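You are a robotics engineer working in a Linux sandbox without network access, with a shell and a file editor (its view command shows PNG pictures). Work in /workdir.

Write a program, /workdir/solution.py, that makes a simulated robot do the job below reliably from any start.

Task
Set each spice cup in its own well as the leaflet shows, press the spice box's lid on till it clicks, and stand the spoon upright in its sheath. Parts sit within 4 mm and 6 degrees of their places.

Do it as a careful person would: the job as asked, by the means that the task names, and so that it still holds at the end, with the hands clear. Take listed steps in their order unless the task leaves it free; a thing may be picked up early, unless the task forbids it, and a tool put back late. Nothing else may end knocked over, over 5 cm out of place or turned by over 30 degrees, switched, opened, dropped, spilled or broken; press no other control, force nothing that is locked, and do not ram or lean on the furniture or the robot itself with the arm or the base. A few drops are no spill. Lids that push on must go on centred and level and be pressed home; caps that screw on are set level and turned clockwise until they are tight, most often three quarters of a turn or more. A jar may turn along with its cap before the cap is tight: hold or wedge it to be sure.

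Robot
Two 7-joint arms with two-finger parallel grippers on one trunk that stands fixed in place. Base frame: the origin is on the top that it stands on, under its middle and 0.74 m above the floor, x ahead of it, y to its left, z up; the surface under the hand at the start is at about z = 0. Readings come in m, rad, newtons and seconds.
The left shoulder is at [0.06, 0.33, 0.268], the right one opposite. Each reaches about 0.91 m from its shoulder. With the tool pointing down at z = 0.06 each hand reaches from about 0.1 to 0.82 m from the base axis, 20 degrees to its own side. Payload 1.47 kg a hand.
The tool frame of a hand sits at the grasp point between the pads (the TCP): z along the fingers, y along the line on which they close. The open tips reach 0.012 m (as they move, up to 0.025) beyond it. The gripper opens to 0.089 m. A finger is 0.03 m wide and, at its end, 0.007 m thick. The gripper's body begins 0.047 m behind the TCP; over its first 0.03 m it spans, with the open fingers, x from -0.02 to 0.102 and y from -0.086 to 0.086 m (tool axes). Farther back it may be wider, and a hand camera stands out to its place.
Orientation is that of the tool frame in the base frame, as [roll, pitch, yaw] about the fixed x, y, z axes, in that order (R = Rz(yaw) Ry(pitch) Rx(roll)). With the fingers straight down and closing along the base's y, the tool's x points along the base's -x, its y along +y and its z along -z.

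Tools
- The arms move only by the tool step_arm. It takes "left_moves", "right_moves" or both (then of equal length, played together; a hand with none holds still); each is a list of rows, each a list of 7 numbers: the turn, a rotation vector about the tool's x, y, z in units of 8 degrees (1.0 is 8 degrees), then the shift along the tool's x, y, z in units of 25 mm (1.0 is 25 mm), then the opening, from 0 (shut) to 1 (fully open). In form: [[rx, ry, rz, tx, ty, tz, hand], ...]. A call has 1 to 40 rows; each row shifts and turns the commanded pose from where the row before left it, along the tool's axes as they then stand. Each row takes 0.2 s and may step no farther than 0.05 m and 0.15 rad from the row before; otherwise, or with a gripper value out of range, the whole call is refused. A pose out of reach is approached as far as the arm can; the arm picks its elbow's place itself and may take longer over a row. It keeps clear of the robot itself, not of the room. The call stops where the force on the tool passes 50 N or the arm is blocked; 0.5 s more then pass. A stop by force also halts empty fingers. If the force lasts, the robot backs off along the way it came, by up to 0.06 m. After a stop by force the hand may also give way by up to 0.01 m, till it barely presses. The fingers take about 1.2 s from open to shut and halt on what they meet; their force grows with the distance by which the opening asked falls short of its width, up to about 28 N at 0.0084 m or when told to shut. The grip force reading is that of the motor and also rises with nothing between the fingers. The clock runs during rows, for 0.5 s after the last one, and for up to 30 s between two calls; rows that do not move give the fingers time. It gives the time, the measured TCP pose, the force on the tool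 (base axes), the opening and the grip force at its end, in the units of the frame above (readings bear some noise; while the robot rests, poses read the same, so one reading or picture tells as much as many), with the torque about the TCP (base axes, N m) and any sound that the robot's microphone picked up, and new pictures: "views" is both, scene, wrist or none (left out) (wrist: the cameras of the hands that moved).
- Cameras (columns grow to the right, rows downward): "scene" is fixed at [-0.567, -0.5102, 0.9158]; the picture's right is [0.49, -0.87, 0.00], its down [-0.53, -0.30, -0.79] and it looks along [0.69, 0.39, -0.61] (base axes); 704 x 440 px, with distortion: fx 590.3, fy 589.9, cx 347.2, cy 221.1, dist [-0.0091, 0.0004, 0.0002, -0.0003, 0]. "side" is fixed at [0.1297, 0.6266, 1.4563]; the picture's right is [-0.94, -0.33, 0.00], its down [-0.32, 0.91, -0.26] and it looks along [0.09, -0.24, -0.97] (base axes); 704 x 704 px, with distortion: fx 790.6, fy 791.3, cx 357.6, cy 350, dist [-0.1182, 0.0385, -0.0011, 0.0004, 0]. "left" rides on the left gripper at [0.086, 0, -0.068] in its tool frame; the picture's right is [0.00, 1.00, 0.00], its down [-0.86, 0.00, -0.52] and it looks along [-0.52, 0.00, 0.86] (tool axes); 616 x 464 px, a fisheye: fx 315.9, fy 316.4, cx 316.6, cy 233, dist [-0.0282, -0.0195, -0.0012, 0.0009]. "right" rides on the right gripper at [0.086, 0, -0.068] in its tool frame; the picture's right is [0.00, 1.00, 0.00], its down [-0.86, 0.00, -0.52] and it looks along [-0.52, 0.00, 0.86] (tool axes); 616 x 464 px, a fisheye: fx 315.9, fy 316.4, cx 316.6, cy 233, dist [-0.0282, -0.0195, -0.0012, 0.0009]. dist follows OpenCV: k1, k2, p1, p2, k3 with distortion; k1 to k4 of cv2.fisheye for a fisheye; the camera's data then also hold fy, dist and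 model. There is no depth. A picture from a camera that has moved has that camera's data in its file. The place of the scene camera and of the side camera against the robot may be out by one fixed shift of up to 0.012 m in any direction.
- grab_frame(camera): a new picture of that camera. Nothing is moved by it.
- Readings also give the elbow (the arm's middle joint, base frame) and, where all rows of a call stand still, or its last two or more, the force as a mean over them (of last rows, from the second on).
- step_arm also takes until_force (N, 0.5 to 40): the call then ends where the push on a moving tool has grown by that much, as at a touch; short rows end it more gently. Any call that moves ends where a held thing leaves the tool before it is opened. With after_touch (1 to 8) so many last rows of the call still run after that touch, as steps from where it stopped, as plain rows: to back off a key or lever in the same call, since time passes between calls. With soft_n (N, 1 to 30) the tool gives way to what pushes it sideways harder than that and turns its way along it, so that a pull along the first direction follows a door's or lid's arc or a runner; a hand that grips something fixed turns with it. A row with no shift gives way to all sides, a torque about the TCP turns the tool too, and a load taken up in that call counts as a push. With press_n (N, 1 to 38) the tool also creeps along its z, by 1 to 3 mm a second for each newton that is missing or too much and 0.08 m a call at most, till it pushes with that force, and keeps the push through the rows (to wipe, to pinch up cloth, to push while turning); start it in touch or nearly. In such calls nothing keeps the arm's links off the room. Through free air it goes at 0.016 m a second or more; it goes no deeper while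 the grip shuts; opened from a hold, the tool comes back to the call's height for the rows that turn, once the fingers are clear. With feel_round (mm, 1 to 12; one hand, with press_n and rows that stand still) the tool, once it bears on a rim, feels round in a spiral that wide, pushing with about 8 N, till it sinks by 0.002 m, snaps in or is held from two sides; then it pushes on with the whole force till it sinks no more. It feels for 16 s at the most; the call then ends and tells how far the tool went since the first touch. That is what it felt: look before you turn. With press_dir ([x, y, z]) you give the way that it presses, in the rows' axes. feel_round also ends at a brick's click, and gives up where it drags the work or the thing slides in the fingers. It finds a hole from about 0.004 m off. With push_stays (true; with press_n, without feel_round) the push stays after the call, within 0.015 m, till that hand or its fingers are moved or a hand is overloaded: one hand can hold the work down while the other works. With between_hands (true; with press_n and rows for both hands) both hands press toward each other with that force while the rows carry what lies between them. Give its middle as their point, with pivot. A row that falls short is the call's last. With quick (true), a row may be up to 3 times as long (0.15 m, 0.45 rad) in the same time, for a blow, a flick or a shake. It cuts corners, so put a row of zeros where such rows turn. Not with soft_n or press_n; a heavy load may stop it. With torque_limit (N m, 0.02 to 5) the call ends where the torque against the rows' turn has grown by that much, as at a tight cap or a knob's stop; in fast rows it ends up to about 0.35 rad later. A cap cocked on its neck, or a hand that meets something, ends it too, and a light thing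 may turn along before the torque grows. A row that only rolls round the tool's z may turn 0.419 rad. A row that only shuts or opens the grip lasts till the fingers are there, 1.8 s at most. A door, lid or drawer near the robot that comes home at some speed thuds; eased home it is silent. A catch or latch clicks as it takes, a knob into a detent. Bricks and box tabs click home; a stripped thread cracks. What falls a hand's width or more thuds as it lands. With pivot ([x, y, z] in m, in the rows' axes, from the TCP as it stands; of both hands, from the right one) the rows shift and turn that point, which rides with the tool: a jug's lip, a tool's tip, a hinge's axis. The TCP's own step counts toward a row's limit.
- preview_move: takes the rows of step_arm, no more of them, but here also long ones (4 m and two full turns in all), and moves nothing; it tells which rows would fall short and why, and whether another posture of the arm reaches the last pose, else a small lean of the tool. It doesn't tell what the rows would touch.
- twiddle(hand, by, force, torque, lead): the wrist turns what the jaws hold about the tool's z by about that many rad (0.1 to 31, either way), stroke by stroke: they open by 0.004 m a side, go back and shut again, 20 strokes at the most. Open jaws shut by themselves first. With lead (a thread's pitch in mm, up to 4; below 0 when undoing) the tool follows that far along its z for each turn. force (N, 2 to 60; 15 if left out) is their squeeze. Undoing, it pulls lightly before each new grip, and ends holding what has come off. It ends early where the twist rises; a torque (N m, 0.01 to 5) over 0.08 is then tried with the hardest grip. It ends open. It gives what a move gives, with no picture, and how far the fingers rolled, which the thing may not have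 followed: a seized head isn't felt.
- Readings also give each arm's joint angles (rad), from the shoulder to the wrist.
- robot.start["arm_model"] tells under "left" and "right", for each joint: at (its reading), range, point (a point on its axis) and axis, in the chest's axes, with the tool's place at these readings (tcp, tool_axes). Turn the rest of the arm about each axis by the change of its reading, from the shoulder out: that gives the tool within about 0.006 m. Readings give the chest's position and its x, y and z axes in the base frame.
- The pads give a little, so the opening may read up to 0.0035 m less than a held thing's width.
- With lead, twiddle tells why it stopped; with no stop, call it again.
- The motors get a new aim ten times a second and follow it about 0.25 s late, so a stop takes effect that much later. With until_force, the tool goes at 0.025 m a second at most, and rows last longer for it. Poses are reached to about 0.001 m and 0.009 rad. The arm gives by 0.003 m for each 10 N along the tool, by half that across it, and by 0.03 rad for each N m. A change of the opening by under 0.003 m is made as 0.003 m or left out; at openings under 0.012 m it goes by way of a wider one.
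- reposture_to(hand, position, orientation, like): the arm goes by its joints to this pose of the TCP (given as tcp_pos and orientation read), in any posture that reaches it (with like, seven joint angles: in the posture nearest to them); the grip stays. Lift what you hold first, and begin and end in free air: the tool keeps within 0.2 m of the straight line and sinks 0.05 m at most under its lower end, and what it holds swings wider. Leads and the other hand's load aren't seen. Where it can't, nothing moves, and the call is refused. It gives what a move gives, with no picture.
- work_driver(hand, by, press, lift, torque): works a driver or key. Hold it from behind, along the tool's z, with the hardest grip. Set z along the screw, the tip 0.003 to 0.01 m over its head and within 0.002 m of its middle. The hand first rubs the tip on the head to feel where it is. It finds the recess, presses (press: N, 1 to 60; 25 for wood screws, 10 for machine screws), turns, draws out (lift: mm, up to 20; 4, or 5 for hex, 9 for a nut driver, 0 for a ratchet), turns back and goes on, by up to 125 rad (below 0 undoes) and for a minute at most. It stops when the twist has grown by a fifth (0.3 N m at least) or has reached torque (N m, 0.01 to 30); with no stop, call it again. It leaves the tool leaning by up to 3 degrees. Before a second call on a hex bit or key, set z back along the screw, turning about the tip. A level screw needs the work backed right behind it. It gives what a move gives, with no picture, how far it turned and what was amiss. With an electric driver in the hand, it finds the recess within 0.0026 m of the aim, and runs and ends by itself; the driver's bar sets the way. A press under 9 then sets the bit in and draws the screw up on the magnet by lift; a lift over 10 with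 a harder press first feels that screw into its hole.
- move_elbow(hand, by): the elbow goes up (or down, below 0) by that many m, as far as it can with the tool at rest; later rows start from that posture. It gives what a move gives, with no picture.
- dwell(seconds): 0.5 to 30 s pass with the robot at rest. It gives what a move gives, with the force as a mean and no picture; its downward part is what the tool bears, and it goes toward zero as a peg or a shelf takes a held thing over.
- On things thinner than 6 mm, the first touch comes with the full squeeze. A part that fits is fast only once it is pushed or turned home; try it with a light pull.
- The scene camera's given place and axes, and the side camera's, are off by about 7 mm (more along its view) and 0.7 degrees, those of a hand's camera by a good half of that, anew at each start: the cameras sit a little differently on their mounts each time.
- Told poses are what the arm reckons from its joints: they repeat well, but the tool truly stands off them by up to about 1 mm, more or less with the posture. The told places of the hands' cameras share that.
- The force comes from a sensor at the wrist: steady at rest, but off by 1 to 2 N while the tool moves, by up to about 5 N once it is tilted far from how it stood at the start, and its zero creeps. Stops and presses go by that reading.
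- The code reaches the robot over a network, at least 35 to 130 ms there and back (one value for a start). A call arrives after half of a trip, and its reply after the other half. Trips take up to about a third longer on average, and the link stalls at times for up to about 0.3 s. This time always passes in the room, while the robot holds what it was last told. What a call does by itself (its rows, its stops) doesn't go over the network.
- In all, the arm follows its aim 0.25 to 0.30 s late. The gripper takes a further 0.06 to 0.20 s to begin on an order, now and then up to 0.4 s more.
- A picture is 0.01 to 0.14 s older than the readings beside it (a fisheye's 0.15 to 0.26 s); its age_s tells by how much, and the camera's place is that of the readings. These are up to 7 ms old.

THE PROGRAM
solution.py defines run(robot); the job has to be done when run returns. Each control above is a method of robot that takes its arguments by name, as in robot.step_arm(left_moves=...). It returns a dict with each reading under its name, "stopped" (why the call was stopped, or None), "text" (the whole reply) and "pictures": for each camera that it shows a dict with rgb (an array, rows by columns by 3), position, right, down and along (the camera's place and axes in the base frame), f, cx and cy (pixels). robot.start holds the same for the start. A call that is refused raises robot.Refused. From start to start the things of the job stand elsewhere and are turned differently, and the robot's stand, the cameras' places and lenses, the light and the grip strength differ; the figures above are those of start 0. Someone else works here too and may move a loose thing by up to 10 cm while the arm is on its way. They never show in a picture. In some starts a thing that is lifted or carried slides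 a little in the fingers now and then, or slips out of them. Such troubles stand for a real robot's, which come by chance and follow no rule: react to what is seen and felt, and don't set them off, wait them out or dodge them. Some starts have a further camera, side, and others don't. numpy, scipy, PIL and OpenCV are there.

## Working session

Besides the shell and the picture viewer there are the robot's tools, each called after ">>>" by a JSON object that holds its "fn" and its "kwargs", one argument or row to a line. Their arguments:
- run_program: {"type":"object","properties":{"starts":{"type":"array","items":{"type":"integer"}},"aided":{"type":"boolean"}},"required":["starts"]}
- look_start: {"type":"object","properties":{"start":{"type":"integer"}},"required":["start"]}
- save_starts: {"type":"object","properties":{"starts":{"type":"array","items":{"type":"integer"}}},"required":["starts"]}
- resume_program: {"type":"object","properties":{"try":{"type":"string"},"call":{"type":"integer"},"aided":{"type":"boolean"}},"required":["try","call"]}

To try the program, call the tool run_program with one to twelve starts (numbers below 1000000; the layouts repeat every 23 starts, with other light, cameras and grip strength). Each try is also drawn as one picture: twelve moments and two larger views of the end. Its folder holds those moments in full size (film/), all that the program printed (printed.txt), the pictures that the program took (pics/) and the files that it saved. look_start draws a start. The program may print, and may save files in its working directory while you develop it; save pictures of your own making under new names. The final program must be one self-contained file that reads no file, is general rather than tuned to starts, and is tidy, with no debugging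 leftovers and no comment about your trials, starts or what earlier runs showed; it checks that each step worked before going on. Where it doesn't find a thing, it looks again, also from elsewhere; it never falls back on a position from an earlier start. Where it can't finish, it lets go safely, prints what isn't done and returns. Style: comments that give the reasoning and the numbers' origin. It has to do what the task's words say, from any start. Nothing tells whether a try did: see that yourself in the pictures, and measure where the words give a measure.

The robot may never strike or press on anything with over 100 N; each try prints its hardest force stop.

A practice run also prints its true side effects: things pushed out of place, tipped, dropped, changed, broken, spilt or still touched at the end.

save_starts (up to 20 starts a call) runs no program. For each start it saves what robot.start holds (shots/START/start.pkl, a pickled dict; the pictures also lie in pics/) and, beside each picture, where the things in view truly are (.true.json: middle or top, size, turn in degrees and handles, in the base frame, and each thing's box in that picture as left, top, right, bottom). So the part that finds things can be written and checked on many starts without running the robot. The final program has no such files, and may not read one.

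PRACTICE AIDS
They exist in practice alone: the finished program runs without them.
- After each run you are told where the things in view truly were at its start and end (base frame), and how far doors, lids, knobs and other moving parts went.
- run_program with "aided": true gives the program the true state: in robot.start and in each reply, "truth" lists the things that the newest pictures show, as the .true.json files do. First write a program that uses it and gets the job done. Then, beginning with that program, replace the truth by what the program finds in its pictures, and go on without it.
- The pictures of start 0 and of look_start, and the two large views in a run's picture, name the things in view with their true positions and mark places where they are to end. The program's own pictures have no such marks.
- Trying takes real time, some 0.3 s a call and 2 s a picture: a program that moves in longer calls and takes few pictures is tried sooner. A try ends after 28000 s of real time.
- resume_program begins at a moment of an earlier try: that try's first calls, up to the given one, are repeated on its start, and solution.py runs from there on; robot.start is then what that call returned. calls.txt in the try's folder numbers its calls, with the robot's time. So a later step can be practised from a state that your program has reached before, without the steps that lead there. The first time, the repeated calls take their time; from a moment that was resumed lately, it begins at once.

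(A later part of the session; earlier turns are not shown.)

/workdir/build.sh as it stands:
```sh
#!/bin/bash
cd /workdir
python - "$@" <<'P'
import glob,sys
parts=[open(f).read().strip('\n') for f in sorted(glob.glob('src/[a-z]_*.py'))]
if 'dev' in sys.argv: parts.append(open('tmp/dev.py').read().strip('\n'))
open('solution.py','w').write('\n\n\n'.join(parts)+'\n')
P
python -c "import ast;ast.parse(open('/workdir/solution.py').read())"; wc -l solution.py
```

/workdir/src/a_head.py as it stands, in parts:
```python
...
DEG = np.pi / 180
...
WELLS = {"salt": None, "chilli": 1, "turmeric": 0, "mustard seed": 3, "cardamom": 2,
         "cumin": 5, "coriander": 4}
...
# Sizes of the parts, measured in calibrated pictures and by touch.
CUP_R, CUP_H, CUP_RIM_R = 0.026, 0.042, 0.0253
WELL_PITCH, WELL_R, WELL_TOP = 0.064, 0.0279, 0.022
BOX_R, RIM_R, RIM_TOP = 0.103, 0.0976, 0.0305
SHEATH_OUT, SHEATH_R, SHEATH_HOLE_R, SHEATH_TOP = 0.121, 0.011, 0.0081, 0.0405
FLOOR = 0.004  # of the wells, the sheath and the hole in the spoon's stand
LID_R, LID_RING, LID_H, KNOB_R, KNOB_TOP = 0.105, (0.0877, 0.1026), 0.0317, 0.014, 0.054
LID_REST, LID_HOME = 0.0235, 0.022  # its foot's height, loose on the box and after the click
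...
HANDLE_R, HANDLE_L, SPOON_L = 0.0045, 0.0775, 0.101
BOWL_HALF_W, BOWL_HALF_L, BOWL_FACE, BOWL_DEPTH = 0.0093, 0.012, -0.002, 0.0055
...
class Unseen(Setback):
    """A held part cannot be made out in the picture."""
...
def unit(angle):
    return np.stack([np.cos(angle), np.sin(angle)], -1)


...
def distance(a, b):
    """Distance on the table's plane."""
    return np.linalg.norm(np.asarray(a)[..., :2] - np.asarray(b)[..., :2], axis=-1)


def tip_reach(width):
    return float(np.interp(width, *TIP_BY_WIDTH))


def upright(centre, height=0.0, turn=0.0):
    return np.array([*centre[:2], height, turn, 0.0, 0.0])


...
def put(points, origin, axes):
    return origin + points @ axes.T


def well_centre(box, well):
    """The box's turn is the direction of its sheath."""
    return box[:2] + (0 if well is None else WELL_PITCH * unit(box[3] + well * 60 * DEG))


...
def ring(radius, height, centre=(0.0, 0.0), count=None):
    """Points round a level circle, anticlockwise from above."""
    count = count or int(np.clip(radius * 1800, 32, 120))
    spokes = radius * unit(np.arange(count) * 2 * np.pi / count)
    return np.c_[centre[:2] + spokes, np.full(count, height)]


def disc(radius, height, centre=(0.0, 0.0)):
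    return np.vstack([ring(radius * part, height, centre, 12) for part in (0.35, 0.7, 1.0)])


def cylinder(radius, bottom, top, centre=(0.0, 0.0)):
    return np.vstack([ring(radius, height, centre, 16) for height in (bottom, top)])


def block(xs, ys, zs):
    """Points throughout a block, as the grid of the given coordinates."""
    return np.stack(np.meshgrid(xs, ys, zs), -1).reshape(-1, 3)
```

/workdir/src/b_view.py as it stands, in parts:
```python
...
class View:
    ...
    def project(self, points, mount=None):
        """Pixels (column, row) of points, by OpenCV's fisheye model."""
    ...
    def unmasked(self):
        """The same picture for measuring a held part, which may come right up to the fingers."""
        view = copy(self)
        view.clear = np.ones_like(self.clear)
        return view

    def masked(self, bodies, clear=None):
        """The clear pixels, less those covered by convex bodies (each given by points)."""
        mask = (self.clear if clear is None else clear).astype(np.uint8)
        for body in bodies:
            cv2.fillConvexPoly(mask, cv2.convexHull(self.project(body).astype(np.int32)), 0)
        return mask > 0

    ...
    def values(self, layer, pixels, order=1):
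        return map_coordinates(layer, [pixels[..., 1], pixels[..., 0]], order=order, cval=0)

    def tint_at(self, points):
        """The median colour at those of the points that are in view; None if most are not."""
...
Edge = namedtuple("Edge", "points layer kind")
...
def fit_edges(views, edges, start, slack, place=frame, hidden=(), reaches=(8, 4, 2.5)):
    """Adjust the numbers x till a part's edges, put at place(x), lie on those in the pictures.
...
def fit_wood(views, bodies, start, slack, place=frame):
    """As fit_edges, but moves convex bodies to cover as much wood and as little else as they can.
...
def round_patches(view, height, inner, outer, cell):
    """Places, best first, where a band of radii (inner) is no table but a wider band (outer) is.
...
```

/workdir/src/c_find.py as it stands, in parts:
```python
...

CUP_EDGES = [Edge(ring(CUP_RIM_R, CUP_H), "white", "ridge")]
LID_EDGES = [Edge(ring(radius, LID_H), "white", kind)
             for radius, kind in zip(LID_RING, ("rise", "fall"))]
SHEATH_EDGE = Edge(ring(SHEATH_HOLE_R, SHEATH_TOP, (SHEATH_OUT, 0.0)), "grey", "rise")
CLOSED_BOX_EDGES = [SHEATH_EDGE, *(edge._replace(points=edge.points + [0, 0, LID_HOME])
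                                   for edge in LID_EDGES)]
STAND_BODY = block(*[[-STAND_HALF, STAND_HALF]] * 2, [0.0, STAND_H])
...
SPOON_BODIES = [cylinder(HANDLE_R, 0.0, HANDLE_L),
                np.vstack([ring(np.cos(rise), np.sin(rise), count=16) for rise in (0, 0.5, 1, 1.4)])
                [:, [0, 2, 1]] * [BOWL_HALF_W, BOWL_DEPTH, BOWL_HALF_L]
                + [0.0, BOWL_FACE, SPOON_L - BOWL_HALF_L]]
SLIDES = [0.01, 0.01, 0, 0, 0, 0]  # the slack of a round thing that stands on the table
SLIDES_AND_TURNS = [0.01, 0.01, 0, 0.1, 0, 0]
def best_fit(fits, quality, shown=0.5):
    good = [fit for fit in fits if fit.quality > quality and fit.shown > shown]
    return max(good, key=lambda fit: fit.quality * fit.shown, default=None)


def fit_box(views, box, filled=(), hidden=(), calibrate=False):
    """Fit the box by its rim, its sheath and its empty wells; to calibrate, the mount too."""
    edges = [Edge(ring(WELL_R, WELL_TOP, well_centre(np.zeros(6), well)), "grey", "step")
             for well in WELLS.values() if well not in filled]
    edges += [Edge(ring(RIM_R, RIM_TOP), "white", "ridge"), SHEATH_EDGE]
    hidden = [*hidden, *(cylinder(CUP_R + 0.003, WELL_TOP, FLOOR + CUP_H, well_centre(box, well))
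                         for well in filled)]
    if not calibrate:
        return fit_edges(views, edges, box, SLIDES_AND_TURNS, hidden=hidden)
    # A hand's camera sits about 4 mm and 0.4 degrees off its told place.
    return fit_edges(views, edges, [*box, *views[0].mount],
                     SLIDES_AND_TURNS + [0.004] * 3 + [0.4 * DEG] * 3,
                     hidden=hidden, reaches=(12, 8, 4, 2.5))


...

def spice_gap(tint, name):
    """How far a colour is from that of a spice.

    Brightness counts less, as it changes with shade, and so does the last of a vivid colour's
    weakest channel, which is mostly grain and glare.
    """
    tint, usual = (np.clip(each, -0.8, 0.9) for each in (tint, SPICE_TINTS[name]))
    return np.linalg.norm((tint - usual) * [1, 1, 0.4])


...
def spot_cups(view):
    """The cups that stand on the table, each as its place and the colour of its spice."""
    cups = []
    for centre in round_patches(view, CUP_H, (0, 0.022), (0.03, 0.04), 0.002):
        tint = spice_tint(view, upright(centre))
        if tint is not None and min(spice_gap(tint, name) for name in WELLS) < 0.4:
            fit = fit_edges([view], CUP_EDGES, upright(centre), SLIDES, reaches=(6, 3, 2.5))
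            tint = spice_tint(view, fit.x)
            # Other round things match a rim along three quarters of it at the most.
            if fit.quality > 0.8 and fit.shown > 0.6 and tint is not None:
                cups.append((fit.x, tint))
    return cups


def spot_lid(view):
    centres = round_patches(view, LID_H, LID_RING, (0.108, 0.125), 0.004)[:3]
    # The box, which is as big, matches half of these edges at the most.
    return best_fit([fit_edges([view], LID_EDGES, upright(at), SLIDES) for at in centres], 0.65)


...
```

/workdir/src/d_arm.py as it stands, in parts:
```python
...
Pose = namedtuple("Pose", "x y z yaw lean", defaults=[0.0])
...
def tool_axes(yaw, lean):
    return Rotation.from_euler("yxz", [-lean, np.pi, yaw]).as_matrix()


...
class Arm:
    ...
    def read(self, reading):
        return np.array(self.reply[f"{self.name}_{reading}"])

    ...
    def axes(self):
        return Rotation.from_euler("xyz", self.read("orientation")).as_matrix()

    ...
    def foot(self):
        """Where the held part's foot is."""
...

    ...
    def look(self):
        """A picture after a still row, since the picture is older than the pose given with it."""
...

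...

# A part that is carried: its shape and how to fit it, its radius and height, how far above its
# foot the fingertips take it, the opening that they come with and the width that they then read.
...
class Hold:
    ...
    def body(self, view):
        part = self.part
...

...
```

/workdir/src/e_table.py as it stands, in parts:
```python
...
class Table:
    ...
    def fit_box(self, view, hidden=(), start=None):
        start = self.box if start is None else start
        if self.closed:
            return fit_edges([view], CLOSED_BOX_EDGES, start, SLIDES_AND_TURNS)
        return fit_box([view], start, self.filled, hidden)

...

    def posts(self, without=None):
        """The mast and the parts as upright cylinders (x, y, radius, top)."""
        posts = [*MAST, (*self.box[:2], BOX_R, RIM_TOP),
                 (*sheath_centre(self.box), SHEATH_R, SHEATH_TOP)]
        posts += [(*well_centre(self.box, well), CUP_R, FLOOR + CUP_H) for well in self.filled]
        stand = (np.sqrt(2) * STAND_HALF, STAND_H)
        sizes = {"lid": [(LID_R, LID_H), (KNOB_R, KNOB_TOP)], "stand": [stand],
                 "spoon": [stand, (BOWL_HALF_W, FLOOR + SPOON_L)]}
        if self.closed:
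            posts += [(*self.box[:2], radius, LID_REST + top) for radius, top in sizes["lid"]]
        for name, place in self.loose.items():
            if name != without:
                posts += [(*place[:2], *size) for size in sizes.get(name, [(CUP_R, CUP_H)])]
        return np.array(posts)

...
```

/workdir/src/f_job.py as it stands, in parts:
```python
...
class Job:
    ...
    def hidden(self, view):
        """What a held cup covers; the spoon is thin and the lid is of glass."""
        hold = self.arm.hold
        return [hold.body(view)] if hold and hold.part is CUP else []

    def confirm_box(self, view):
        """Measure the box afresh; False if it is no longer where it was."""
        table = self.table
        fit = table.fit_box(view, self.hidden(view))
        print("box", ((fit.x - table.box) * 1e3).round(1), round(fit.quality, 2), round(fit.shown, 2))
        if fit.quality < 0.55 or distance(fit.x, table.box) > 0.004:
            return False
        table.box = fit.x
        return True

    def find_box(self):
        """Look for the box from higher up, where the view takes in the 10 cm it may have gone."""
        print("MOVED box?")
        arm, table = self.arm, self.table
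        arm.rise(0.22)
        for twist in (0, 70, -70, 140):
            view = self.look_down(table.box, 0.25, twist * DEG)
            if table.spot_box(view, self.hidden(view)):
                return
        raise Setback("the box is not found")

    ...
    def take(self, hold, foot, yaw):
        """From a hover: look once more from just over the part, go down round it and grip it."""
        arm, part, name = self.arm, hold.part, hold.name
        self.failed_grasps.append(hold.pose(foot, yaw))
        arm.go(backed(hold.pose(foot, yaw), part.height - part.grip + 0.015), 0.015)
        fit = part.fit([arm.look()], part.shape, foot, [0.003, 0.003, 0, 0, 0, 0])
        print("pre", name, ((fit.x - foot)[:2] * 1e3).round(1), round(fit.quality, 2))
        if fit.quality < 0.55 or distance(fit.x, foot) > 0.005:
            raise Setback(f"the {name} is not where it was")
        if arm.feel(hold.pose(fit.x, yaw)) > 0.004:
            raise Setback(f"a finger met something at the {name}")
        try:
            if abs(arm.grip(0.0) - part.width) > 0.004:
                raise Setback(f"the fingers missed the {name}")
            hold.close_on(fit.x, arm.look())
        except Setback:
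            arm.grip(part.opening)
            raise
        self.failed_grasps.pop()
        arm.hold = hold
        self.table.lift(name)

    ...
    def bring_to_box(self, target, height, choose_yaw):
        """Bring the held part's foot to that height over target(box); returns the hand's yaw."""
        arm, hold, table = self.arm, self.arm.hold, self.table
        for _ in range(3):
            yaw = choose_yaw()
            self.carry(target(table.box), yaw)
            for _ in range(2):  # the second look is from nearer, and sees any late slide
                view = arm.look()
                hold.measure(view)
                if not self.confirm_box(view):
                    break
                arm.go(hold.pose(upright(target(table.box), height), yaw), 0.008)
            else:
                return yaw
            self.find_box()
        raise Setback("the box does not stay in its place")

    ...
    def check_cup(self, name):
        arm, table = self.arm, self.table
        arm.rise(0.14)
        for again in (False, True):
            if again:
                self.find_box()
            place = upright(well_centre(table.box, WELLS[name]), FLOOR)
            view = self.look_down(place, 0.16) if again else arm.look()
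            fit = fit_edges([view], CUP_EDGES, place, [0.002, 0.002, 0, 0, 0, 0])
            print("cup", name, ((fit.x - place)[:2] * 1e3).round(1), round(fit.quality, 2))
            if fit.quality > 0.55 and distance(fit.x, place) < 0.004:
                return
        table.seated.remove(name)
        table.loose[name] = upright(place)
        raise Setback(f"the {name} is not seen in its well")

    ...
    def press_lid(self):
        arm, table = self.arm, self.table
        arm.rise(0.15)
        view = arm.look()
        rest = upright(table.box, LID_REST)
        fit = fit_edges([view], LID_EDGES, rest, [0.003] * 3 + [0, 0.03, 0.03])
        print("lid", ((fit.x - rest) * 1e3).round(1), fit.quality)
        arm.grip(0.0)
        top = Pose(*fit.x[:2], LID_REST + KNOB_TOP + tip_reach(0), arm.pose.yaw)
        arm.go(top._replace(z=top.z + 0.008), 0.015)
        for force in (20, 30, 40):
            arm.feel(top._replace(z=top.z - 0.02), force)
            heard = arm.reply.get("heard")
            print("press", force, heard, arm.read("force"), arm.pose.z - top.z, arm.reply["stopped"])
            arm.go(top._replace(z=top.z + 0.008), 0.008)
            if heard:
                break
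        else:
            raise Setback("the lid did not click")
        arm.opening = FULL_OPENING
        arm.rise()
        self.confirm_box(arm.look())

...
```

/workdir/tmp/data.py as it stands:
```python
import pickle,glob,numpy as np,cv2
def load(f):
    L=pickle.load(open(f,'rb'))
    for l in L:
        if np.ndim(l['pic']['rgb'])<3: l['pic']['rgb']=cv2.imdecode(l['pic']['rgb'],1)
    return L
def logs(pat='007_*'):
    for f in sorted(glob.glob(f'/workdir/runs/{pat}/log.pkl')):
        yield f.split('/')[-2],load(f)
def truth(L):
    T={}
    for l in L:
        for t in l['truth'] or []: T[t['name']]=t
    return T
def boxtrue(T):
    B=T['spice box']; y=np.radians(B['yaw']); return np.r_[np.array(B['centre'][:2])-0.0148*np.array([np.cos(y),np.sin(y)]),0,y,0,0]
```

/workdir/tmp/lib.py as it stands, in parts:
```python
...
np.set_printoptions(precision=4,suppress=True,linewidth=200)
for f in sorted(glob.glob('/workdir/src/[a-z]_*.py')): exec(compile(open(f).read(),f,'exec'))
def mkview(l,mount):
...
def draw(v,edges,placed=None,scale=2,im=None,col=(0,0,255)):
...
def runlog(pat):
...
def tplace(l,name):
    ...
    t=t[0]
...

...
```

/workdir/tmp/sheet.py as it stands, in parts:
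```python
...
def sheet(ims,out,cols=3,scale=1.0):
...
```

```bash
cd /workdir && python - <<'E'
def sub(f,a,b):
    f='/workdir/'+f; s=open(f).read(); assert s.count(a)==1,(f,a,s.count(a)); open(f,'w').write(s.replace(a,b))
sub('src/a_head.py','CUP_R, CUP_H, CUP_RIM_R = 0.026, 0.042, 0.0253','CUP_R, CUP_H, CUP_RIM = 0.026, 0.042, (0.0253, 0.0263)  # the rim\'s crest and its outer edge')
f='src/c_find.py'
sub(f,'''CUP_EDGES = [Edge(ring(CUP_RIM_R, CUP_H), "white", "ridge")]
''','''# A cup's rim is a bright line, but round the white salt only its outer edge shows.
CUP_RIMS = [Edge(ring(CUP_RIM[0], CUP_H), "white", "ridge"),
            Edge(ring(CUP_RIM[1], CUP_H), "white", "fall"),
            Edge(ring(CUP_RIM[1], CUP_H), "grey", "step")]
''')
sub(f,'''def fit_box(views''','''def fit_cup(view, start, slack, place=frame, rims=CUP_RIMS):
    return max((fit_edges([view], [rim], start, slack, place, reaches=(6, 3, 2.5)) for rim in rims),
               key=lambda fit: fit.quality)


def fit_lid(view, start, slack, place=frame):
    return fit_edges([view], LID_EDGES, start, slack, place)


def fit_spoon(view, start, slack, place=frame):
    return fit_wood([view], SPOON_BODIES, start, slack, place)


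def fit_box(views''')
sub(f,'fit = fit_edges([view], CUP_EDGES, upright(centre), SLIDES, reaches=(6, 3, 2.5))','fit = fit_cup(view, upright(centre), SLIDES, rims=CUP_RIMS[:2])')
sub(f,'[fit_edges([view], LID_EDGES, upright(at), SLIDES) for at in centres]','[fit_lid(view, upright(centre), SLIDES) for centre in centres]')
f='src/d_arm.py'
s=open('/workdir/'+f).read(); i=s.index('# A part that is carried')
open('/workdir/'+f,'w').write(s[:i]+'''# A part that is carried: how to fit it, convex bodies that cover all of it that is not glass, its
# radius and height, how far above its foot the fingertips take it, the opening that they come
# with and the width that they then read.
Part = namedtuple("Part", "fit bodies radius height grip opening width")
# 18 mm of a cup's wall are a firm hold and leave the fingertips 6 mm over the wells' plate.
CUP = Part(fit_cup, [cylinder(CUP_R + 0.002, 0, CUP_H)], CUP_R, CUP_H, CUP_H - 0.018, 0.07, 0.0505)
LID_SECTION = [(LID_RING[0] - 0.002, LID_H), (LID_R, LID_H), (LID_R, 0), (LID_R - 0.007, 0)]
LID = Part(fit_lid, [np.array([[*(r * unit((step + end) * 15 * DEG)), z] for r, z in LID_SECTION
                               for end in (0, 1)]) for step in range(24)],
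           LID_R, KNOB_TOP, LID_H + 0.0035, 0.05, 0.0276)
# This puts the pads on the top of the handle, which is thicker than the bowl above it.
SPOON = Part(fit_spoon, SPOON_BODIES, BOWL_HALF_W, SPOON_L, 0.056, 0.04, 0.0096)


class Hold:
    """How a part sits in the hand.

    x is where its gripped point is in the tool's axes, its turn against the hand's yaw, its roll
    about the tool's x and the hand's lean at which it is upright.
    """

    def __init__(self, name, part, aside=0.0, turn=0.0, lean=0.0):
        self.name, self.part = name, part
        self.x = np.array([aside, 0, tip_reach(part.width), turn, 0, lean])
        self.bias = self.grain = None

    def frame(self, tcp, axes, x=None):
        x = self.x if x is None else x
        own = axes @ tool_axes(0, x[5]).T @ Rotation.from_euler("zx", x[3:5]).as_matrix()
        return put(x[:3], tcp, axes) - self.part.grip * own[:, 2], own

    def pose(self, foot, yaw):
        """The hand's pose that has the part upright with its foot at that point."""
        offset, _ = self.frame(np.zeros(3), tool_axes(yaw, self.x[5]))
        return Pose(*(foot[:3] - offset), yaw, self.x[5])

    def bodies(self, view):
        return [put(body, *self.frame(view.tcp, view.axes)) for body in self.part.bodies]

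    def close_on(self, foot, view):
        """The fingers have just shut on the part, which stands at foot, and so have centred it.

        That tells its place better than a picture from so near can, so the picture only serves
        as the zero from which later slides are measured.
        """
        self.x[:3] = (foot[:3] + [0, 0, self.part.grip] - view.tcp) @ view.axes * [1, 0, 1]
        self.x[5] = np.arcsin(-view.axes[2, 0])
        self.bias = self._fit(view, self.x) - self.x
        self.grain = self._grain(view)

    def measure(self, view):
        """Follow a slide in the fingers, if it is more than the fit's own scatter."""
        # The grain of a spice matches itself by 0.45 or more, and not at all 1 mm aside.
        if self.part is CUP and np.corrcoef(self.grain, self._grain(view))[0, 1] > 0.3:
            return
        x = self._fit(view, self.x + self.bias) - self.bias
        before, after = (self.frame(view.tcp, view.axes, each)[0] for each in (self.x, x))
        print("hold", self.name, (self.x * 1e3).round(1), ((x - self.x) * 1e3).round(1), (self.bias * 1e3).round(1))
        if np.linalg.norm(after - before) > 0.0015 or abs(x[5] - self.x[5]) > 2 * DEG:
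            print("MOVED in hand", self.name, ((x - self.x) * 1e3).round(1))
            self.x = x
            self.grain = self._grain(view)

    def _fit(self, view, start):
        """Flat pads leave a part free to slide along them and to swing about their line only."""
        fit = self.part.fit(view.unmasked(), start, [0.004, 0.001, 0.004, 0, 0.01, 0.08],
                            lambda x: self.frame(view.tcp, view.axes, x))
        print("  q", round(fit.quality, 2))
        if fit.quality < 0.45:
            raise Unseen(f"the {self.name} is not seen in the hand")
        return fit.x

    def _grain(self, view):
        """The fine pattern, without the shading, of the picture where a cup's spice would be."""
        light = np.log(view.layers["grey"] + 4)
        fine = cv2.GaussianBlur(light, (0, 0), 1) - cv2.GaussianBlur(light, (0, 0), 3)
        patch = block(*[np.arange(-0.015, 0.015, 0.0007)] * 2, [CUP_H - 0.004])
        return view.values(fine, view.project(put(patch, *self.frame(view.tcp, view.axes))))
''')
f='src/f_job.py'
sub(f,'''        """What a held cup covers; the spoon is thin and the lid is of glass."""
        hold = self.arm.hold
        return [hold.body(view)] if hold and hold.part is CUP else []
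''','''        return self.arm.hold.bodies(view) if self.arm.hold else []
''')
sub(f,'fit = part.fit([arm.look()], part.shape, foot, [0.003, 0.003, 0, 0, 0, 0])','fit = part.fit(arm.look(), foot, [0.003, 0.003, 0, 0, 0, 0])')
sub(f,'fit = fit_edges([view], CUP_EDGES, place, [0.002, 0.002, 0, 0, 0, 0])','fit = fit_cup(view, place, [0.002, 0.002, 0, 0, 0, 0])')
sub(f,'if fit.quality > 0.55 and distance(fit.x, place) < 0.004:','if fit.quality > 0.57 and distance(fit.x, place) < 0.004:  # an empty well gives 0.5')
sub(f,'fit = fit_edges([view], LID_EDGES, rest, [0.003] * 3 + [0, 0.03, 0.03])','fit = fit_lid(view, rest, [0.003] * 3 + [0, 0.03, 0.03])')
sub('src/e_table.py','return fit_edges([view], CLOSED_BOX_EDGES, start, SLIDES_AND_TURNS)','return fit_edges([view], CLOSED_BOX_EDGES, start, SLIDES_AND_TURNS, hidden=hidden)')
E
cd tmp; cat > t26.py <<'E'
from lib import *
ims=[]
for pat in ('012_start0','012_start25'):
    L,M=runlog(pat); n=0
    for c,l in L.items():
        if l['tag']!='put_lid_on/bring_to_box/look': continue
        v=mkview(l,M[l['cam']]); box=tplace(l,'spice box'); p=tplace(l,'spice box lid')
        if box is None: print('nobox'); continue
        box=M[l['cam']+'box']
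        h=Hold('lid',LID); h.x[:3]=(p[:3]+[0,0,LID.grip]-v.tcp)@v.axes
        f=fit_box([v],box+[.001,-.001,0,0,0,0],list(WELLS.values()),h.bodies(v)); n+=1
        if n<5: print(c,((f.x-box)*1e3).round(1),f.quality,f.shown)
        if n==1:
            im=draw(v,[ring(RIM_R,RIM_TOP),SHEATH_EDGE],frame(box),1); im[~v.masked(h.bodies(v))]//=2; ims.append(im)
sheet(ims,'a.png',2,1)
E
python t26.py
```

```text
299 [ 0.1 -0.1  0.  -0.6  0.   0. ] 1.0 0.28289473684210525
301 [-0.2  0.   0.  32.9  0.   0. ] 1.0 0.14473684210526316
307 [-0.  -0.4  0.  -1.9  0.   0. ] 1.0 0.3026315789473684
309 [-0.1 -0.2  0.  -0.5  0.   0. ] 0.9090909090909091 0.14473684210526316
280 [-0.1 -0.2  0.   0.4  0.   0. ] 0.8809523809523809 0.27631578947368424
286 [ -0.1  -0.3   0.  -13.    0.    0. ] 0.8974358974358975 0.2565789473684211
292 [-0.3 -0.1  0.   0.2  0.   0. ] 0.8918918918918919 0.24342105263157895
315 [ 0.1 -0.2  0.  62.9  0.   0. ] 0.8918918918918919 0.24342105263157895
```

View /workdir/tmp/a.png

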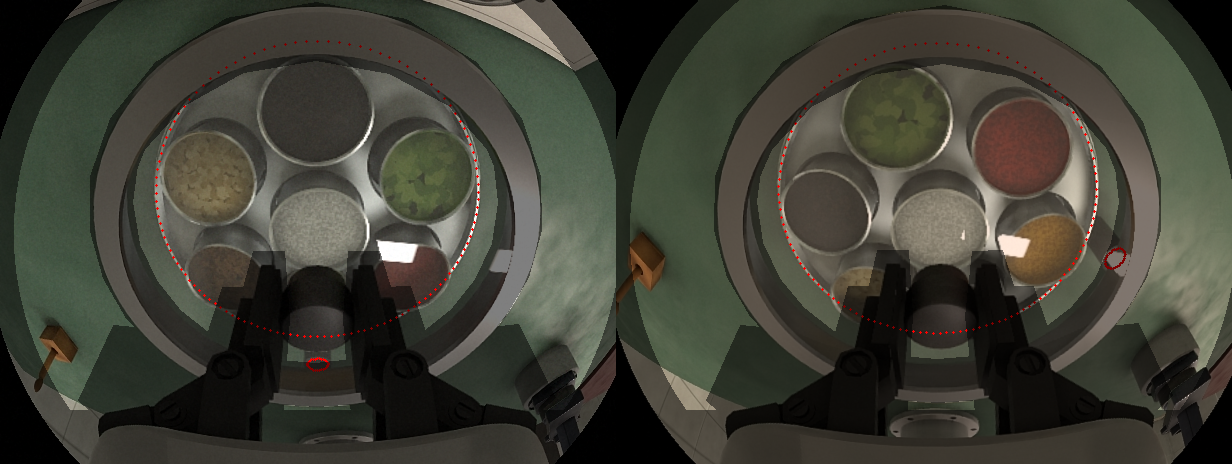

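```bash
cd /workdir && python - <<'E'
def sub(f,a,b):
    f='/workdir/'+f; s=open(f).read(); assert s.count(a)==1,(f,a,s.count(a)); open(f,'w').write(s.replace(a,b))
f='src/c_find.py'
s=open('/workdir/'+f).read(); i=s.index('def fit_box(views'); j=s.index('def spice_gap')
open('/workdir/'+f,'w').write(s[:i]+'''def fit_box(views, box, filled=(), hidden=(), slack=SLIDES_AND_TURNS, calibrate=False):
    """Fit the box by its rim, its sheath and its empty wells; to calibrate, the mount too."""
    edges = [Edge(ring(WELL_R, WELL_TOP, well_centre(np.zeros(6), well)), "grey", "step")
             for well in WELLS.values() if well not in filled]
    edges += [Edge(ring(RIM_R, RIM_TOP), "white", "ridge"), SHEATH_EDGE]
    hidden = [*hidden, *(cylinder(CUP_R + 0.003, WELL_TOP, FLOOR + CUP_H, well_centre(box, well))
                         for well in filled)]
    if not calibrate:
        return fit_edges(views, edges, box, slack, hidden=hidden)
    # A hand's camera sits about 4 mm and 0.4 degrees off its told place.
    return fit_edges(views, edges, [*box, *views[0].mount], slack + [0.004] * 3 + [0.4 * DEG] * 3,
                     hidden=hidden, reaches=(12, 8, 4, 2.5))


def sheath_turns(view, foot):
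    """The directions from the box's foot in which the picture may show the black sheath."""
    turns = np.arange(0, 360, 2) * DEG
    tints = [view.tint_at(disc(0.8 * SHEATH_R, foot[2] + 0.9 * SHEATH_TOP, spot))
             for spot in foot[:2] + SHEATH_OUT * unit(turns)]
    light = np.array([np.nan if tint is None else tint[2] for tint in tints])
    # The sheath has under two thirds of the brightness of the table 12 degrees to each side.
    dark = np.nan_to_num(np.minimum(np.roll(light, 6), np.roll(light, -6)) - light)
    return turns[(dark == maximum_filter(dark, 21, mode="wrap")) & (dark > 0.4)]


def spot_box(view, filled=(), hidden=()):
    """Search the picture for a disc of the box's size with the sheath at its side."""
    fits = []
    for centre in round_patches(view, RIM_TOP, (0.05, 0.095), (0.108, 0.125), 0.004)[:3]:
        # Its height is left free to take up the error of a camera that is not calibrated yet.
        foot = fit_edges([view], [BOX_OUTLINE], upright(centre), [0.01] * 3 + [0] * 3,
                         hidden=hidden, reaches=(20, 10, 5)).x
        for turn in sheath_turns(view, foot):
            fit = fit_box([view], upright(foot, turn=turn), filled, hidden, calibrate=True)
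            if abs(fit.x[3] - turn) < 8 * DEG:
                fits.append(fit._replace(x=fit.x[:6]))
    return best_fit(fits, 0.68, 0.3 if filled else 0.5)


def spot_closed_box(view, hidden=()):
    lid = spot_lid(view, LID_HOME)
    turns = sheath_turns(view, upright(lid.x)) if lid else []
    return best_fit([fit_edges([view], CLOSED_BOX_EDGES, upright(lid.x, turn=turn),
                               SLIDES_AND_TURNS, hidden=hidden) for turn in turns], 0.65)


'''+s[j:])
sub(f,'''SHEATH_EDGE =''','''BOX_OUTLINE = Edge(ring(BOX_R - 0.001, RIM_TOP - 0.004), "white", "fall")
SHEATH_EDGE =''')
sub(f,'''def spot_lid(view):
    centres = round_patches(view, LID_H, LID_RING, (0.108, 0.125), 0.004)[:3]
    # The box, which is as big, matches half of these edges at the most.
    return best_fit([fit_lid(view, upright(centre), SLIDES) for centre in centres], 0.65)
''','''def spot_lid(view, height=0.0):
    centres = round_patches(view, height + LID_H, LID_RING, (0.108, 0.125), 0.004)[:3]
    # The box, which is as big, matches half of these edges at the most.
    return best_fit([fit_lid(view, upright(centre, height), SLIDES) for centre in centres], 0.65)
''')
f='src/e_table.py'
s=open('/workdir/'+f).read(); i=s.index('    def fit_box'); j=s.index('    def posts')
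open('/workdir/'+f,'w').write(s[:i]+'''    def confirm_box(self, view, hidden=()):
        """Measure the box afresh; False if it is no longer where it was."""
        slack = [0.003, 0.003, 0, 0.01, 0, 0]
        if self.closed:
            fit = fit_edges([view], CLOSED_BOX_EDGES, self.box, slack, hidden=hidden)
        else:
            fit = fit_box([view], self.box, self.filled, hidden, slack)
        print("box", ((fit.x - self.box) * 1e3).round(1), round(fit.quality, 2), round(fit.shown, 2))
        if fit.quality < 0.55 or distance(fit.x, self.box) > 0.004:
            return False
        self.box = fit.x
        return True

    def spot_box(self, view, hidden=()):
        """Search the whole picture for the box; says whether it was found."""
        fit = spot_closed_box(view, hidden) if self.closed else spot_box(view, self.filled, hidden)
        if fit:
            self.box = fit.x
        return bool(fit) and self.confirm_box(view, hidden)

'''+s[j:])
f='src/f_job.py'
s=open('/workdir/'+f).read(); i=s.index('    def confirm_box'); j=s.index('    def find_box')
open('/workdir/'+f,'w').write(s[:i]+s[j:])
sub(f,'if not self.confirm_box(view):','if not table.confirm_box(view, self.hidden(view)):')
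sub(f,'self.confirm_box(arm.look())','table.confirm_box(arm.look())')
E
./build.sh dev
```

```text
1379 solution.py
```

>>> {"fn": "run_program", "kwargs": {
  "starts": [24,25,3,4],
  "aided": true
}}

```text
start 24: the program ran to its end; ended at 597 s after 373 calls; force stops 0; side effects: none; picture: runs/013_start24/film.png
truly, at the start (base frame, m): spice box middle [0.381, 0.142, 0.02], turned -150.0 degrees; salt cup middle [0.72, 0.487, 0.021], turned 152.0 degrees; turmeric cup middle [0.158, 0.044, 0.021], turned -5.0 degrees; chilli cup middle [0.244, 0.322, 0.021], turned -137.0 degrees; cardamom cup middle [0.42, 0.373, 0.021], turned 173.0 degrees; mustard seed cup middle [0.145, 0.16, 0.021], turned 138.0 degrees; coriander cup middle [0.11, -0.194, 0.021], turned 172.0 degrees; cumin cup middle [0.206, 0.238, 0.021], turned -25.0 degrees; spice spoon middle [0.51, 0.496, 0.055], turned -98.0 degrees; spice box lid middle [0.598, 0.3, 0.027], turned -135.0 degrees; spoon stand middle [0.51, 0.496, 0.014], turned -98.0 degrees; leaflet middle [0.593, -0.042, 0.133], turned -135.0 degrees
truly, at the end (base frame, m): spice box middle [0.381, 0.142, 0.02], turned -150.0 degrees; salt cup middle [0.394, 0.149, 0.025], turned 109.0 degrees; turmeric cup middle [0.338, 0.117, 0.025], turned 24.0 degrees; chilli cup middle [0.393, 0.086, 0.025], turned 142.0 degrees; cardamom cup middle [0.449, 0.117, 0.025], turned 153.0 degrees; mustard seed cup middle [0.449, 0.181, 0.025], turned -136.0 degrees; coriander cup middle [0.393, 0.213, 0.025], turned -169.0 degrees; cumin cup middle [0.337, 0.181, 0.025], turned -37.0 degrees; spice spoon middle [0.51, 0.496, 0.055], turned -98.0 degrees; spice box lid middle [0.393, 0.149, 0.049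], turned -162.0 degrees; leaflet middle [0.593, -0.042, 0.133], turned -135.0 degrees
cpu 28 [85] Setback: the chilli is not where it was.; [90] MOVED chilli; [315] Setback: the spoon is not where it was.; [326] Setback: the spoon is not where it was.; [337] Setback: the spoon is not where it was.; [348] Setback: the spoon is not where it was.

start 25: the program ran to its end; ended at 556 s after 327 calls; force stops 0; side effects: none; picture: runs/013_start25/film.png
truly, at the start (base frame, m): spice box middle [0.336, 0.124, 0.02], turned -135.0 degrees; salt cup middle [0.284, 0.368, 0.021], turned -55.0 degrees; turmeric cup middle [0.129, -0.135, 0.021], turned 45.0 degrees; chilli cup middle [0.2, 0.276, 0.021], turned -43.0 degrees; cardamom cup middle [0.638, 0.519, 0.021], turned -67.0 degrees; mustard seed cup middle [0.497, 0.07, 0.021], turned 87.0 degrees; coriander cup middle [0.23, -0.105, 0.021], turned 104.0 degrees; cumin cup middle [0.114, 0.105, 0.021], turned 101.0 degrees; spice spoon middle [0.479, 0.428, 0.055], turned -170.0 degrees; spice box lid middle [0.576, 0.253, 0.027], turned -136.0 degrees; spoon stand middle [0.479, 0.428, 0.014], turned -170.0 degrees; leaflet middle [0.558, -0.077, 0.133], turned -135.0 degrees
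truly, at the end (base frame, m): spice box middle [0.336, 0.124, 0.02], turned -135.0 degrees; salt cup middle [0.347, 0.134, 0.025], turned -99.0 degrees; turmeric cup middle [0.301, 0.089, 0.025], turned 50.0 degrees; chilli cup middle [0.364, 0.072, 0.025], turned -87.0 degrees; cardamom cup middle [0.408, 0.118, 0.025], turned -101.0 degrees; mustard seed cup middle [0.392, 0.179, 0.025], turned 18.0 degrees; coriander cup middle [0.33, 0.197, 0.025], turned 154.0 degrees; cumin cup middle [0.285, 0.15, 0.025], turned 59.0 degrees; spice spoon middle [0.479, 0.428, 0.055], turned -170.0 degrees; spice box lid middle [0.346, 0.134, 0.049], turned -176.0 degrees; second socket switch middle [0.281, -0.493, 0.407], turned to -7.0 degrees (shut -7.0, open 7.0); leaflet middle [0.558, -0.077, 0.133], turned -135.0 degrees
truly, parts that move: second socket switch turns from -7 (shut) to 7 (open) degrees: -7 at the start, -7 to -7 on the way, -7 at the end
cpu 27 [274] Setback: the spoon is not where it was.; [284] Setback: the spoon is not where it was.; [294] Setback: the spoon is not where it was.; [304] Setback: the spoon is not where it was.; [314] Setback: the spoon is not where it was.; [324] Setback: the spoon is not where it was.

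start 3: the program ran to its end; ended at 542 s after 317 calls; force stops 0; side effects: none; picture: runs/013_start3/film.png
truly, at the start (base frame, m): spice box middle [0.391, 0.157, 0.02], turned -136.0 degrees; salt cup middle [0.661, 0.573, 0.021], turned -11.0 degrees; turmeric cup middle [0.16, -0.003, 0.021], turned 152.0 degrees; chilli cup middle [0.179, 0.094, 0.021], turned 69.0 degrees; cardamom cup middle [0.263, 0.268, 0.021], turned -120.0 degrees; mustard seed cup middle [0.247, -0.089, 0.021], turned 174.0 degrees; coriander cup middle [0.098, 0.149, 0.021], turned -41.0 degrees; cumin cup middle [0.301, -0.006, 0.021], turned -53.0 degrees; spice spoon middle [0.713, 0.437, 0.055], turned -164.0 degrees; spice box lid middle [0.598, 0.301, 0.027], turned -135.0 degrees; leaflet middle [0.653, 0.035, 0.133], turned -135.0 degrees
truly, at the end (base frame, m): spice box middle [0.391, 0.157, 0.02], turned -136.0 degrees; salt cup middle [0.402, 0.167, 0.025], turned -58.0 degrees; turmeric cup middle [0.356, 0.123, 0.025], turned 126.0 degrees; chilli cup middle [0.417, 0.106, 0.025], turned 64.0 degrees; cardamom cup middle [0.463, 0.149, 0.025], turned -117.0 degrees; mustard seed cup middle [0.449, 0.211, 0.025], turned 176.0 degrees; coriander cup middle [0.386, 0.229, 0.025], turned -41.0 degrees; cumin cup middle [0.341, 0.185, 0.025], turned 25.0 degrees; spice spoon middle [0.713, 0.437, 0.055], turned -164.0 degrees; spice box lid middle [0.402, 0.167, 0.049], turned -166.0 degrees; second socket switch middle [0.316, -0.458, 0.407], turned to -7.0 degrees (shut -7.0, open 7.0)
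truly, parts that move: second socket switch turns from -7 (shut) to 7 (open) degrees: -7 at the start, -7 to -7 on the way, -7 at the end
cpu 27 [223] Setback: the lid is not where it was.; [229] MOVED lid; [264] Setback: the spoon is not where it was.; [274] Setback: the spoon is not where it was.; [284] Setback: the spoon is not where it was.; [294] Setback: the spoon is not where it was.

start 4: the program ran to its end; ended at 681 s after 397 calls; force stops 0; side effects: none; picture: runs/013_start4/film.png
truly, at the start (base frame, m): spice box middle [0.419, 0.134, 0.02], turned -148.0 degrees; salt cup middle [0.582, 0.248, 0.021], turned -61.0 degrees; turmeric cup middle [0.292, -0.037, 0.021], turned -145.0 degrees; chilli cup middle [0.2, 0.051, 0.021], turned -128.0 degrees; cardamom cup middle [0.423, 0.408, 0.021], turned -73.0 degrees; mustard seed cup middle [0.25, 0.268, 0.021], turned -124.0 degrees; coriander cup middle [0.12, 0.159, 0.021], turned 42.0 degrees; cumin cup middle [0.141, -0.084, 0.021], turned -109.0 degrees; spice spoon middle [0.475, 0.542, 0.055], turned -103.0 degrees; spice box lid middle [0.708, 0.368, 0.027], turned -125.0 degrees; leaflet middle [0.593, -0.042, 0.133], turned -135.0 degrees; spoon stand middle [0.475, 0.542, 0.014], turned -103.0 degrees
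truly, at the end (base frame, m): spice box middle [0.419, 0.134, 0.02], turned -148.0 degrees; salt cup middle [0.43, 0.142, 0.025], turned -124.0 degrees; turmeric cup middle [0.376, 0.108, 0.025], turned 173.0 degrees; chilli cup middle [0.433, 0.078, 0.025], turned 15.0 degrees; cardamom cup middle [0.423, 0.408, 0.021], turned -73.0 degrees; mustard seed cup middle [0.297, 0.245, 0.03], turned -105.0 degrees; coriander cup middle [0.12, 0.159, 0.021], turned 42.0 degrees; cumin cup middle [0.141, -0.084, 0.021], turned -109.0 degrees; spice spoon middle [0.475, 0.542, 0.055], turned -103.0 degrees; spice box lid middle [0.708, 0.368, 0.027], turned -125.0 degrees; spoon stand middle [0.475, 0.542, 0.014], turned -103.0 degrees; leaflet middle [0.593, -0.042, 0.133], turned -135.0 degrees
cpu 69 [123] Setback: the mustard seed slipped out of the fingers.; [180] Setback: the mustard seed is not found.; [234] Setback: the mustard seed is not found.; [288] Setback: the mustard seed is not found.; [342] Setback: the mustard seed is not found.; [396] Setback: the mustard seed is not found.
```

```bash
cd /workdir && grep -E "^\[[0-9]+\] (lid|press|box|stand|pre|high|hold|grasp)" runs/013_start25/out.txt | cut -c1-170 | sed -n '/pre lid/,$p' | head -16; for s in 24 3; do grep -E "^\[[0-9]+\] (lid|press|stand|pre spoon)" runs/013_start$s/out.txt | cut -c1-170 | head -5; done; sed -n '/^\[117\]/,/^\[126\]/p' runs/013_start4/out.txt | cut -c1-220; cd tmp; python - <<'E'
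from lib import *
L,M=runlog('013_start4'); ims=[]
for c,l in L.items():
    if 118<c<131: ims.append(l['pic']['rgb'][:,:,::-1]); print(c,l['tag'],[{k:t[k] for k in ('centre','tilt','yaw')} for t in l['truth'] if t['name'].startswith('mustard')])
L,M=runlog('013_start25'); ims=ims[:3]+[l['pic']['rgb'][:,:,::-1] for c,l in L.items() if 'spoon' in l['tag']][:3]
sheet(ims,'a.png',3,0.7)
E
```

```text
[245] pre lid [-0.1 -0.4] 0.83
[251] hold lid [ 0.  -0.  25.1  0.   0.   5. ] [ 0.  -0.1 -0.4  0.   0.7  4.9] [ 0.3  0.3  0.   0.   3.3 -2.2]
[251] box [ 0.1 -0.4  0.   0.   0.   0. ] 0.92 0.24
[253] hold lid [ 0.  -0.  25.1  0.   0.   5. ] [-0.  -0.1 -0.4  0.   1.2  5.2] [ 0.3  0.3  0.   0.   3.3 -2.2]
[253] box [0.  0.4 0.  0.  0.  0. ] 1.0 0.22
[255] high 0.0
[259] lid [-0.1  0.  -0.2  0.   1.8 -1.5] 0.8316831683168316
[262] press 20 snap [ 0.1 -0.2  1.2] -0.0013000000000000095 stopped in row 8 (left hand): the force on the tool changed by as much as was asked; the commanded pose now li
[265] box [ 0.2 -0.1  0.   4.5  0.   0. ] 0.88 1.0
[269] stand [0.47933928 0.42813359 0.         3.31485311 0.         0.        ] 0.9833404527979496
[271] grasp 0.15 -3 0 0.0
[274] pre spoon [2.5 0.7] 0.43
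[279] stand [0.47905051 0.42835766 0.         3.32027314 0.         0.        ] 0.9799231097821444
[281] grasp 0.35 -3 0 0.0
[284] pre spoon [3.4 0.4] 0.42
[289] stand [0.47896705 0.42828054 0.         3.31380523 0.         0.        ] 0.9853716252554587
[299] lid [-0.3 -0.   0.   0.   3.   4.3] 0.8333333333333334
[302] press 20 snap [ 0.4 -0.5  0.3] -0.0014000000000000123 stopped in row 8 (left hand): the force on the tool changed by as much as was asked; the commanded pose now li
[309] stand [0.50969411 0.49555676 0.         4.5666691  0.         0.        ] 0.9692439511751023
[315] pre spoon [0.2 2.7] 0.47
[320] stand [0.50970784 0.49570218 0.         4.56714443 0.         0.        ] 0.965241216384241
[249] lid [ 0.3 -0.3 -0.1  0.   4.8  2.9] 0.8146341463414634
[252] press 20 snap [-1.1  0.4  1.8] -0.0016000000000000042 stopped in row 8 (left hand): the force on the tool changed by as much as was asked; the commanded pose now li
[259] stand [0.71235399 0.43703215 0.         3.41204938 0.         0.        ] 0.9841532179661676
[264] pre spoon [3.4 0.5] 0.45
[269] stand [0.71245968 0.43693413 0.         3.42225477 0.         0.        ] 0.9834469328140214
[117]    seat_cup/take/look l t=209.8 p=[0.2544, 0.2672, 0.0797] w=0.0706 F=[0.1, 0.6, 0.2] J=[0.3, -0.7, 0.0, 3.1, 0.0, 0.8, 0.0]  
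[117] pre mustard seed [-0.2  0.2] 1.0
[118]    seat_cup/take/feel l t=212.9 p=[0.2513, 0.2686, 0.0464] w=0.0706 F=[0.5, -0.2, 0.7] J=[0.3, -0.5, 0.0, 3.1, 0.0, 0.7, -0.0]  
[119]    seat_cup/take/grip l t=214.9 p=[0.2515, 0.2677, 0.0467] w=0.0507 F=[0.4, -0.1, 0.7] J=[0.3, -0.5, 0.0, 3.1, 0.0, 0.6, -0.0]  
[120]    seat_cup/take/look l t=215.7 p=[0.2516, 0.2677, 0.0467] w=0.0507 F=[0.5, -0.2, 0.6] J=[0.3, -0.5, 0.0, 3.1, 0.0, 0.6, -0.0]  
[120]   q 0.93
[121]    seat_cup/set_aside/carry/lift/go l t=217.2 p=[0.2521, 0.268, 0.1046] w=0.0507 F=[0.2, -0.1, -0.3] J=[0.3, -0.8, 0.0, 3.0, 0.0, 1.0, 0.0]  
[122]    seat_cup/set_aside/carry/go l t=218.6 p=[0.3111, 0.2802, 0.1037] w=0.0507 F=[0.2, 0.1, 0.0] J=[0.2, -0.5, -0.0, 2.9, -0.0, 0.8, 0.0]  
[123]    seat_cup/set_aside/look l t=219.1 p=[0.3112, 0.2799, 0.1042] w=0.0386 F=[0.1, -0.1, 0.3] J=[0.2, -0.5, -0.0, 2.9, -0.0, 0.8, 0.0] stopped in row 1 (left hand): the held thing left the tool; the commanded pose is
[123] Setback: the mustard seed slipped out of the fingers.
[124]    grip l t=221.1 p=[0.3114, 0.28, 0.1039] w=0.0889 F=[0.2, -0.1, 0.5] J=[0.2, -0.5, -0.0, 2.9, -0.0, 0.8, 0.0]  
[125]    seat_cup/close_in/plan_grasp/rise/go l t=222.7 p=[0.3171, 0.2784, 0.1705] w=0.0889 F=[0.5, 0.1, -0.2] J=[0.2, -0.6, -0.0, 2.7, -0.0, 1.1, 0.0]  
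[126]    seat_cup/close_in/plan_grasp/rise/go l t=223.5 p=[0.3167, 0.2785, 0.1703] w=0.0889 F=[0.3, 0.0, 0.6] J=[0.2, -0.7, -0.0, 2.8, -0.0, 1.0, 0.0]  
120 seat_cup/take/look [{'centre': [0.25, 0.268, 0.021], 'tilt': 0, 'yaw': -124.0}]
123 seat_cup/set_aside/look [{'centre': [0.297, 0.244, 0.03], 'tilt': 54, 'yaw': -106.0}]
130 seat_cup/close_in/look [{'centre': [0.297, 0.245, 0.03], 'tilt': 53, 'yaw': -105.0}]
```

View /workdir/tmp/a.png

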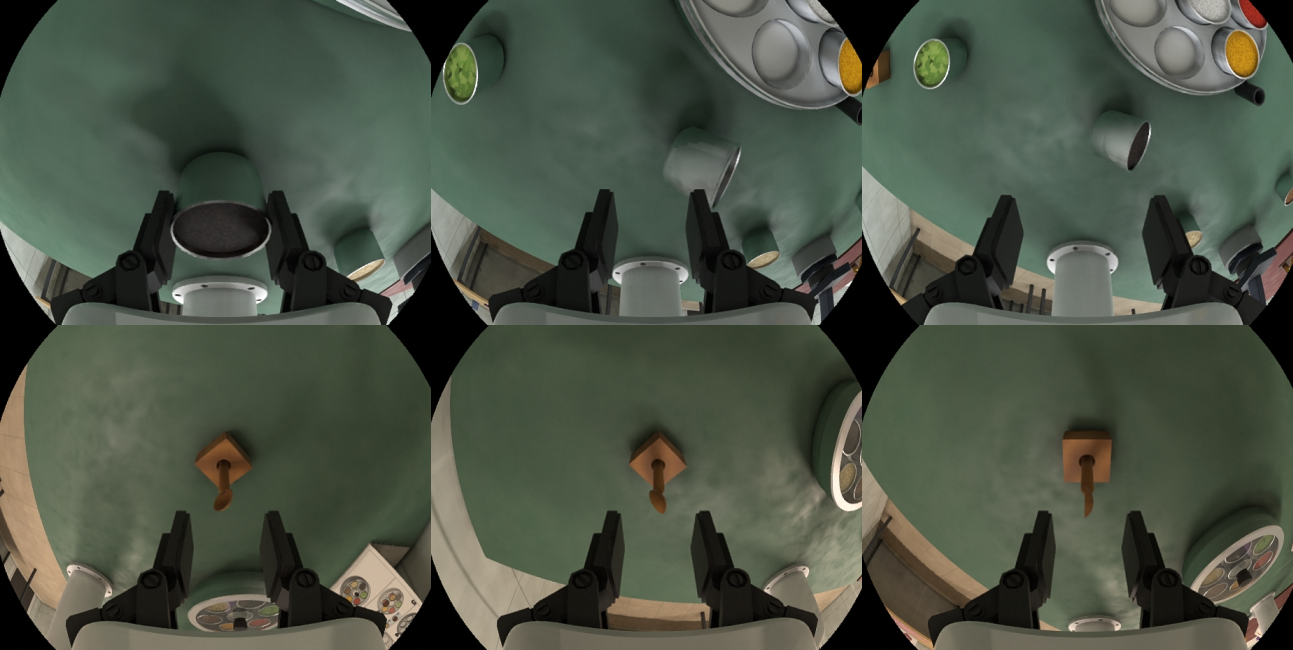

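```bash
cd /workdir
python - <<'E'
def sub(f,a,b):
    f='/workdir/'+f; s=open(f).read(); assert s.count(a)==1,(f,a,s.count(a)); open(f,'w').write(s.replace(a,b))
f='src/c_find.py'
sub(f,'''def fit_spoon(view, start, slack, place=frame):
    return fit_wood([view], SPOON_BODIES, start, slack, place)
''','''def fit_spoon(view, start, slack, place=frame):
    return fit_wood([view], SPOON_BODIES, start, slack, place)


def fit_spoon_in_stand(view, start, slack):
    return fit_wood([view], [*SPOON_BODIES, STAND_BODY - [0, 0, FLOOR]], start, slack)
''')
f='src/f_job.py'
sub(f,'fit = part.fit(arm.look(), foot, [0.003, 0.003, 0, 0, 0, 0])','''fit = (fit_spoon_in_stand if part is SPOON else part.fit)(arm.look(), foot,
                                                                  [0.003, 0.003, 0, 0, 0, 0])''')
E
./build.sh dev; grep -n "^\[26[56]\]" runs/013_start25/out.txt | cut -c1-100; sed -n '263,268p' runs/013_start25/calls.txt | cut -c1-150
```

```text
1384 solution.py
324:[265]    press_lid/look l t=461.6 p=[0.3461, 0.1348, 0.1701] w=0.0887 F=[0.2, -0.3, 0.1] J=[0.4,
325:[265] box [ 0.2 -0.1  0.   4.5  0.   0. ] 0.88 1.0
326:[266]    stand_spoon/look_down/go l t=465.2 p=[0.4882, 0.4422, 0.169] w=0.0405 F=[0.3, -0.3, -0.
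263 459.3 s step_arm
264 460.7 s step_arm
265 461.6 s step_arm
266 465.2 s step_arm
267 466.0 s step_arm
268 469.6 s step_arm
```

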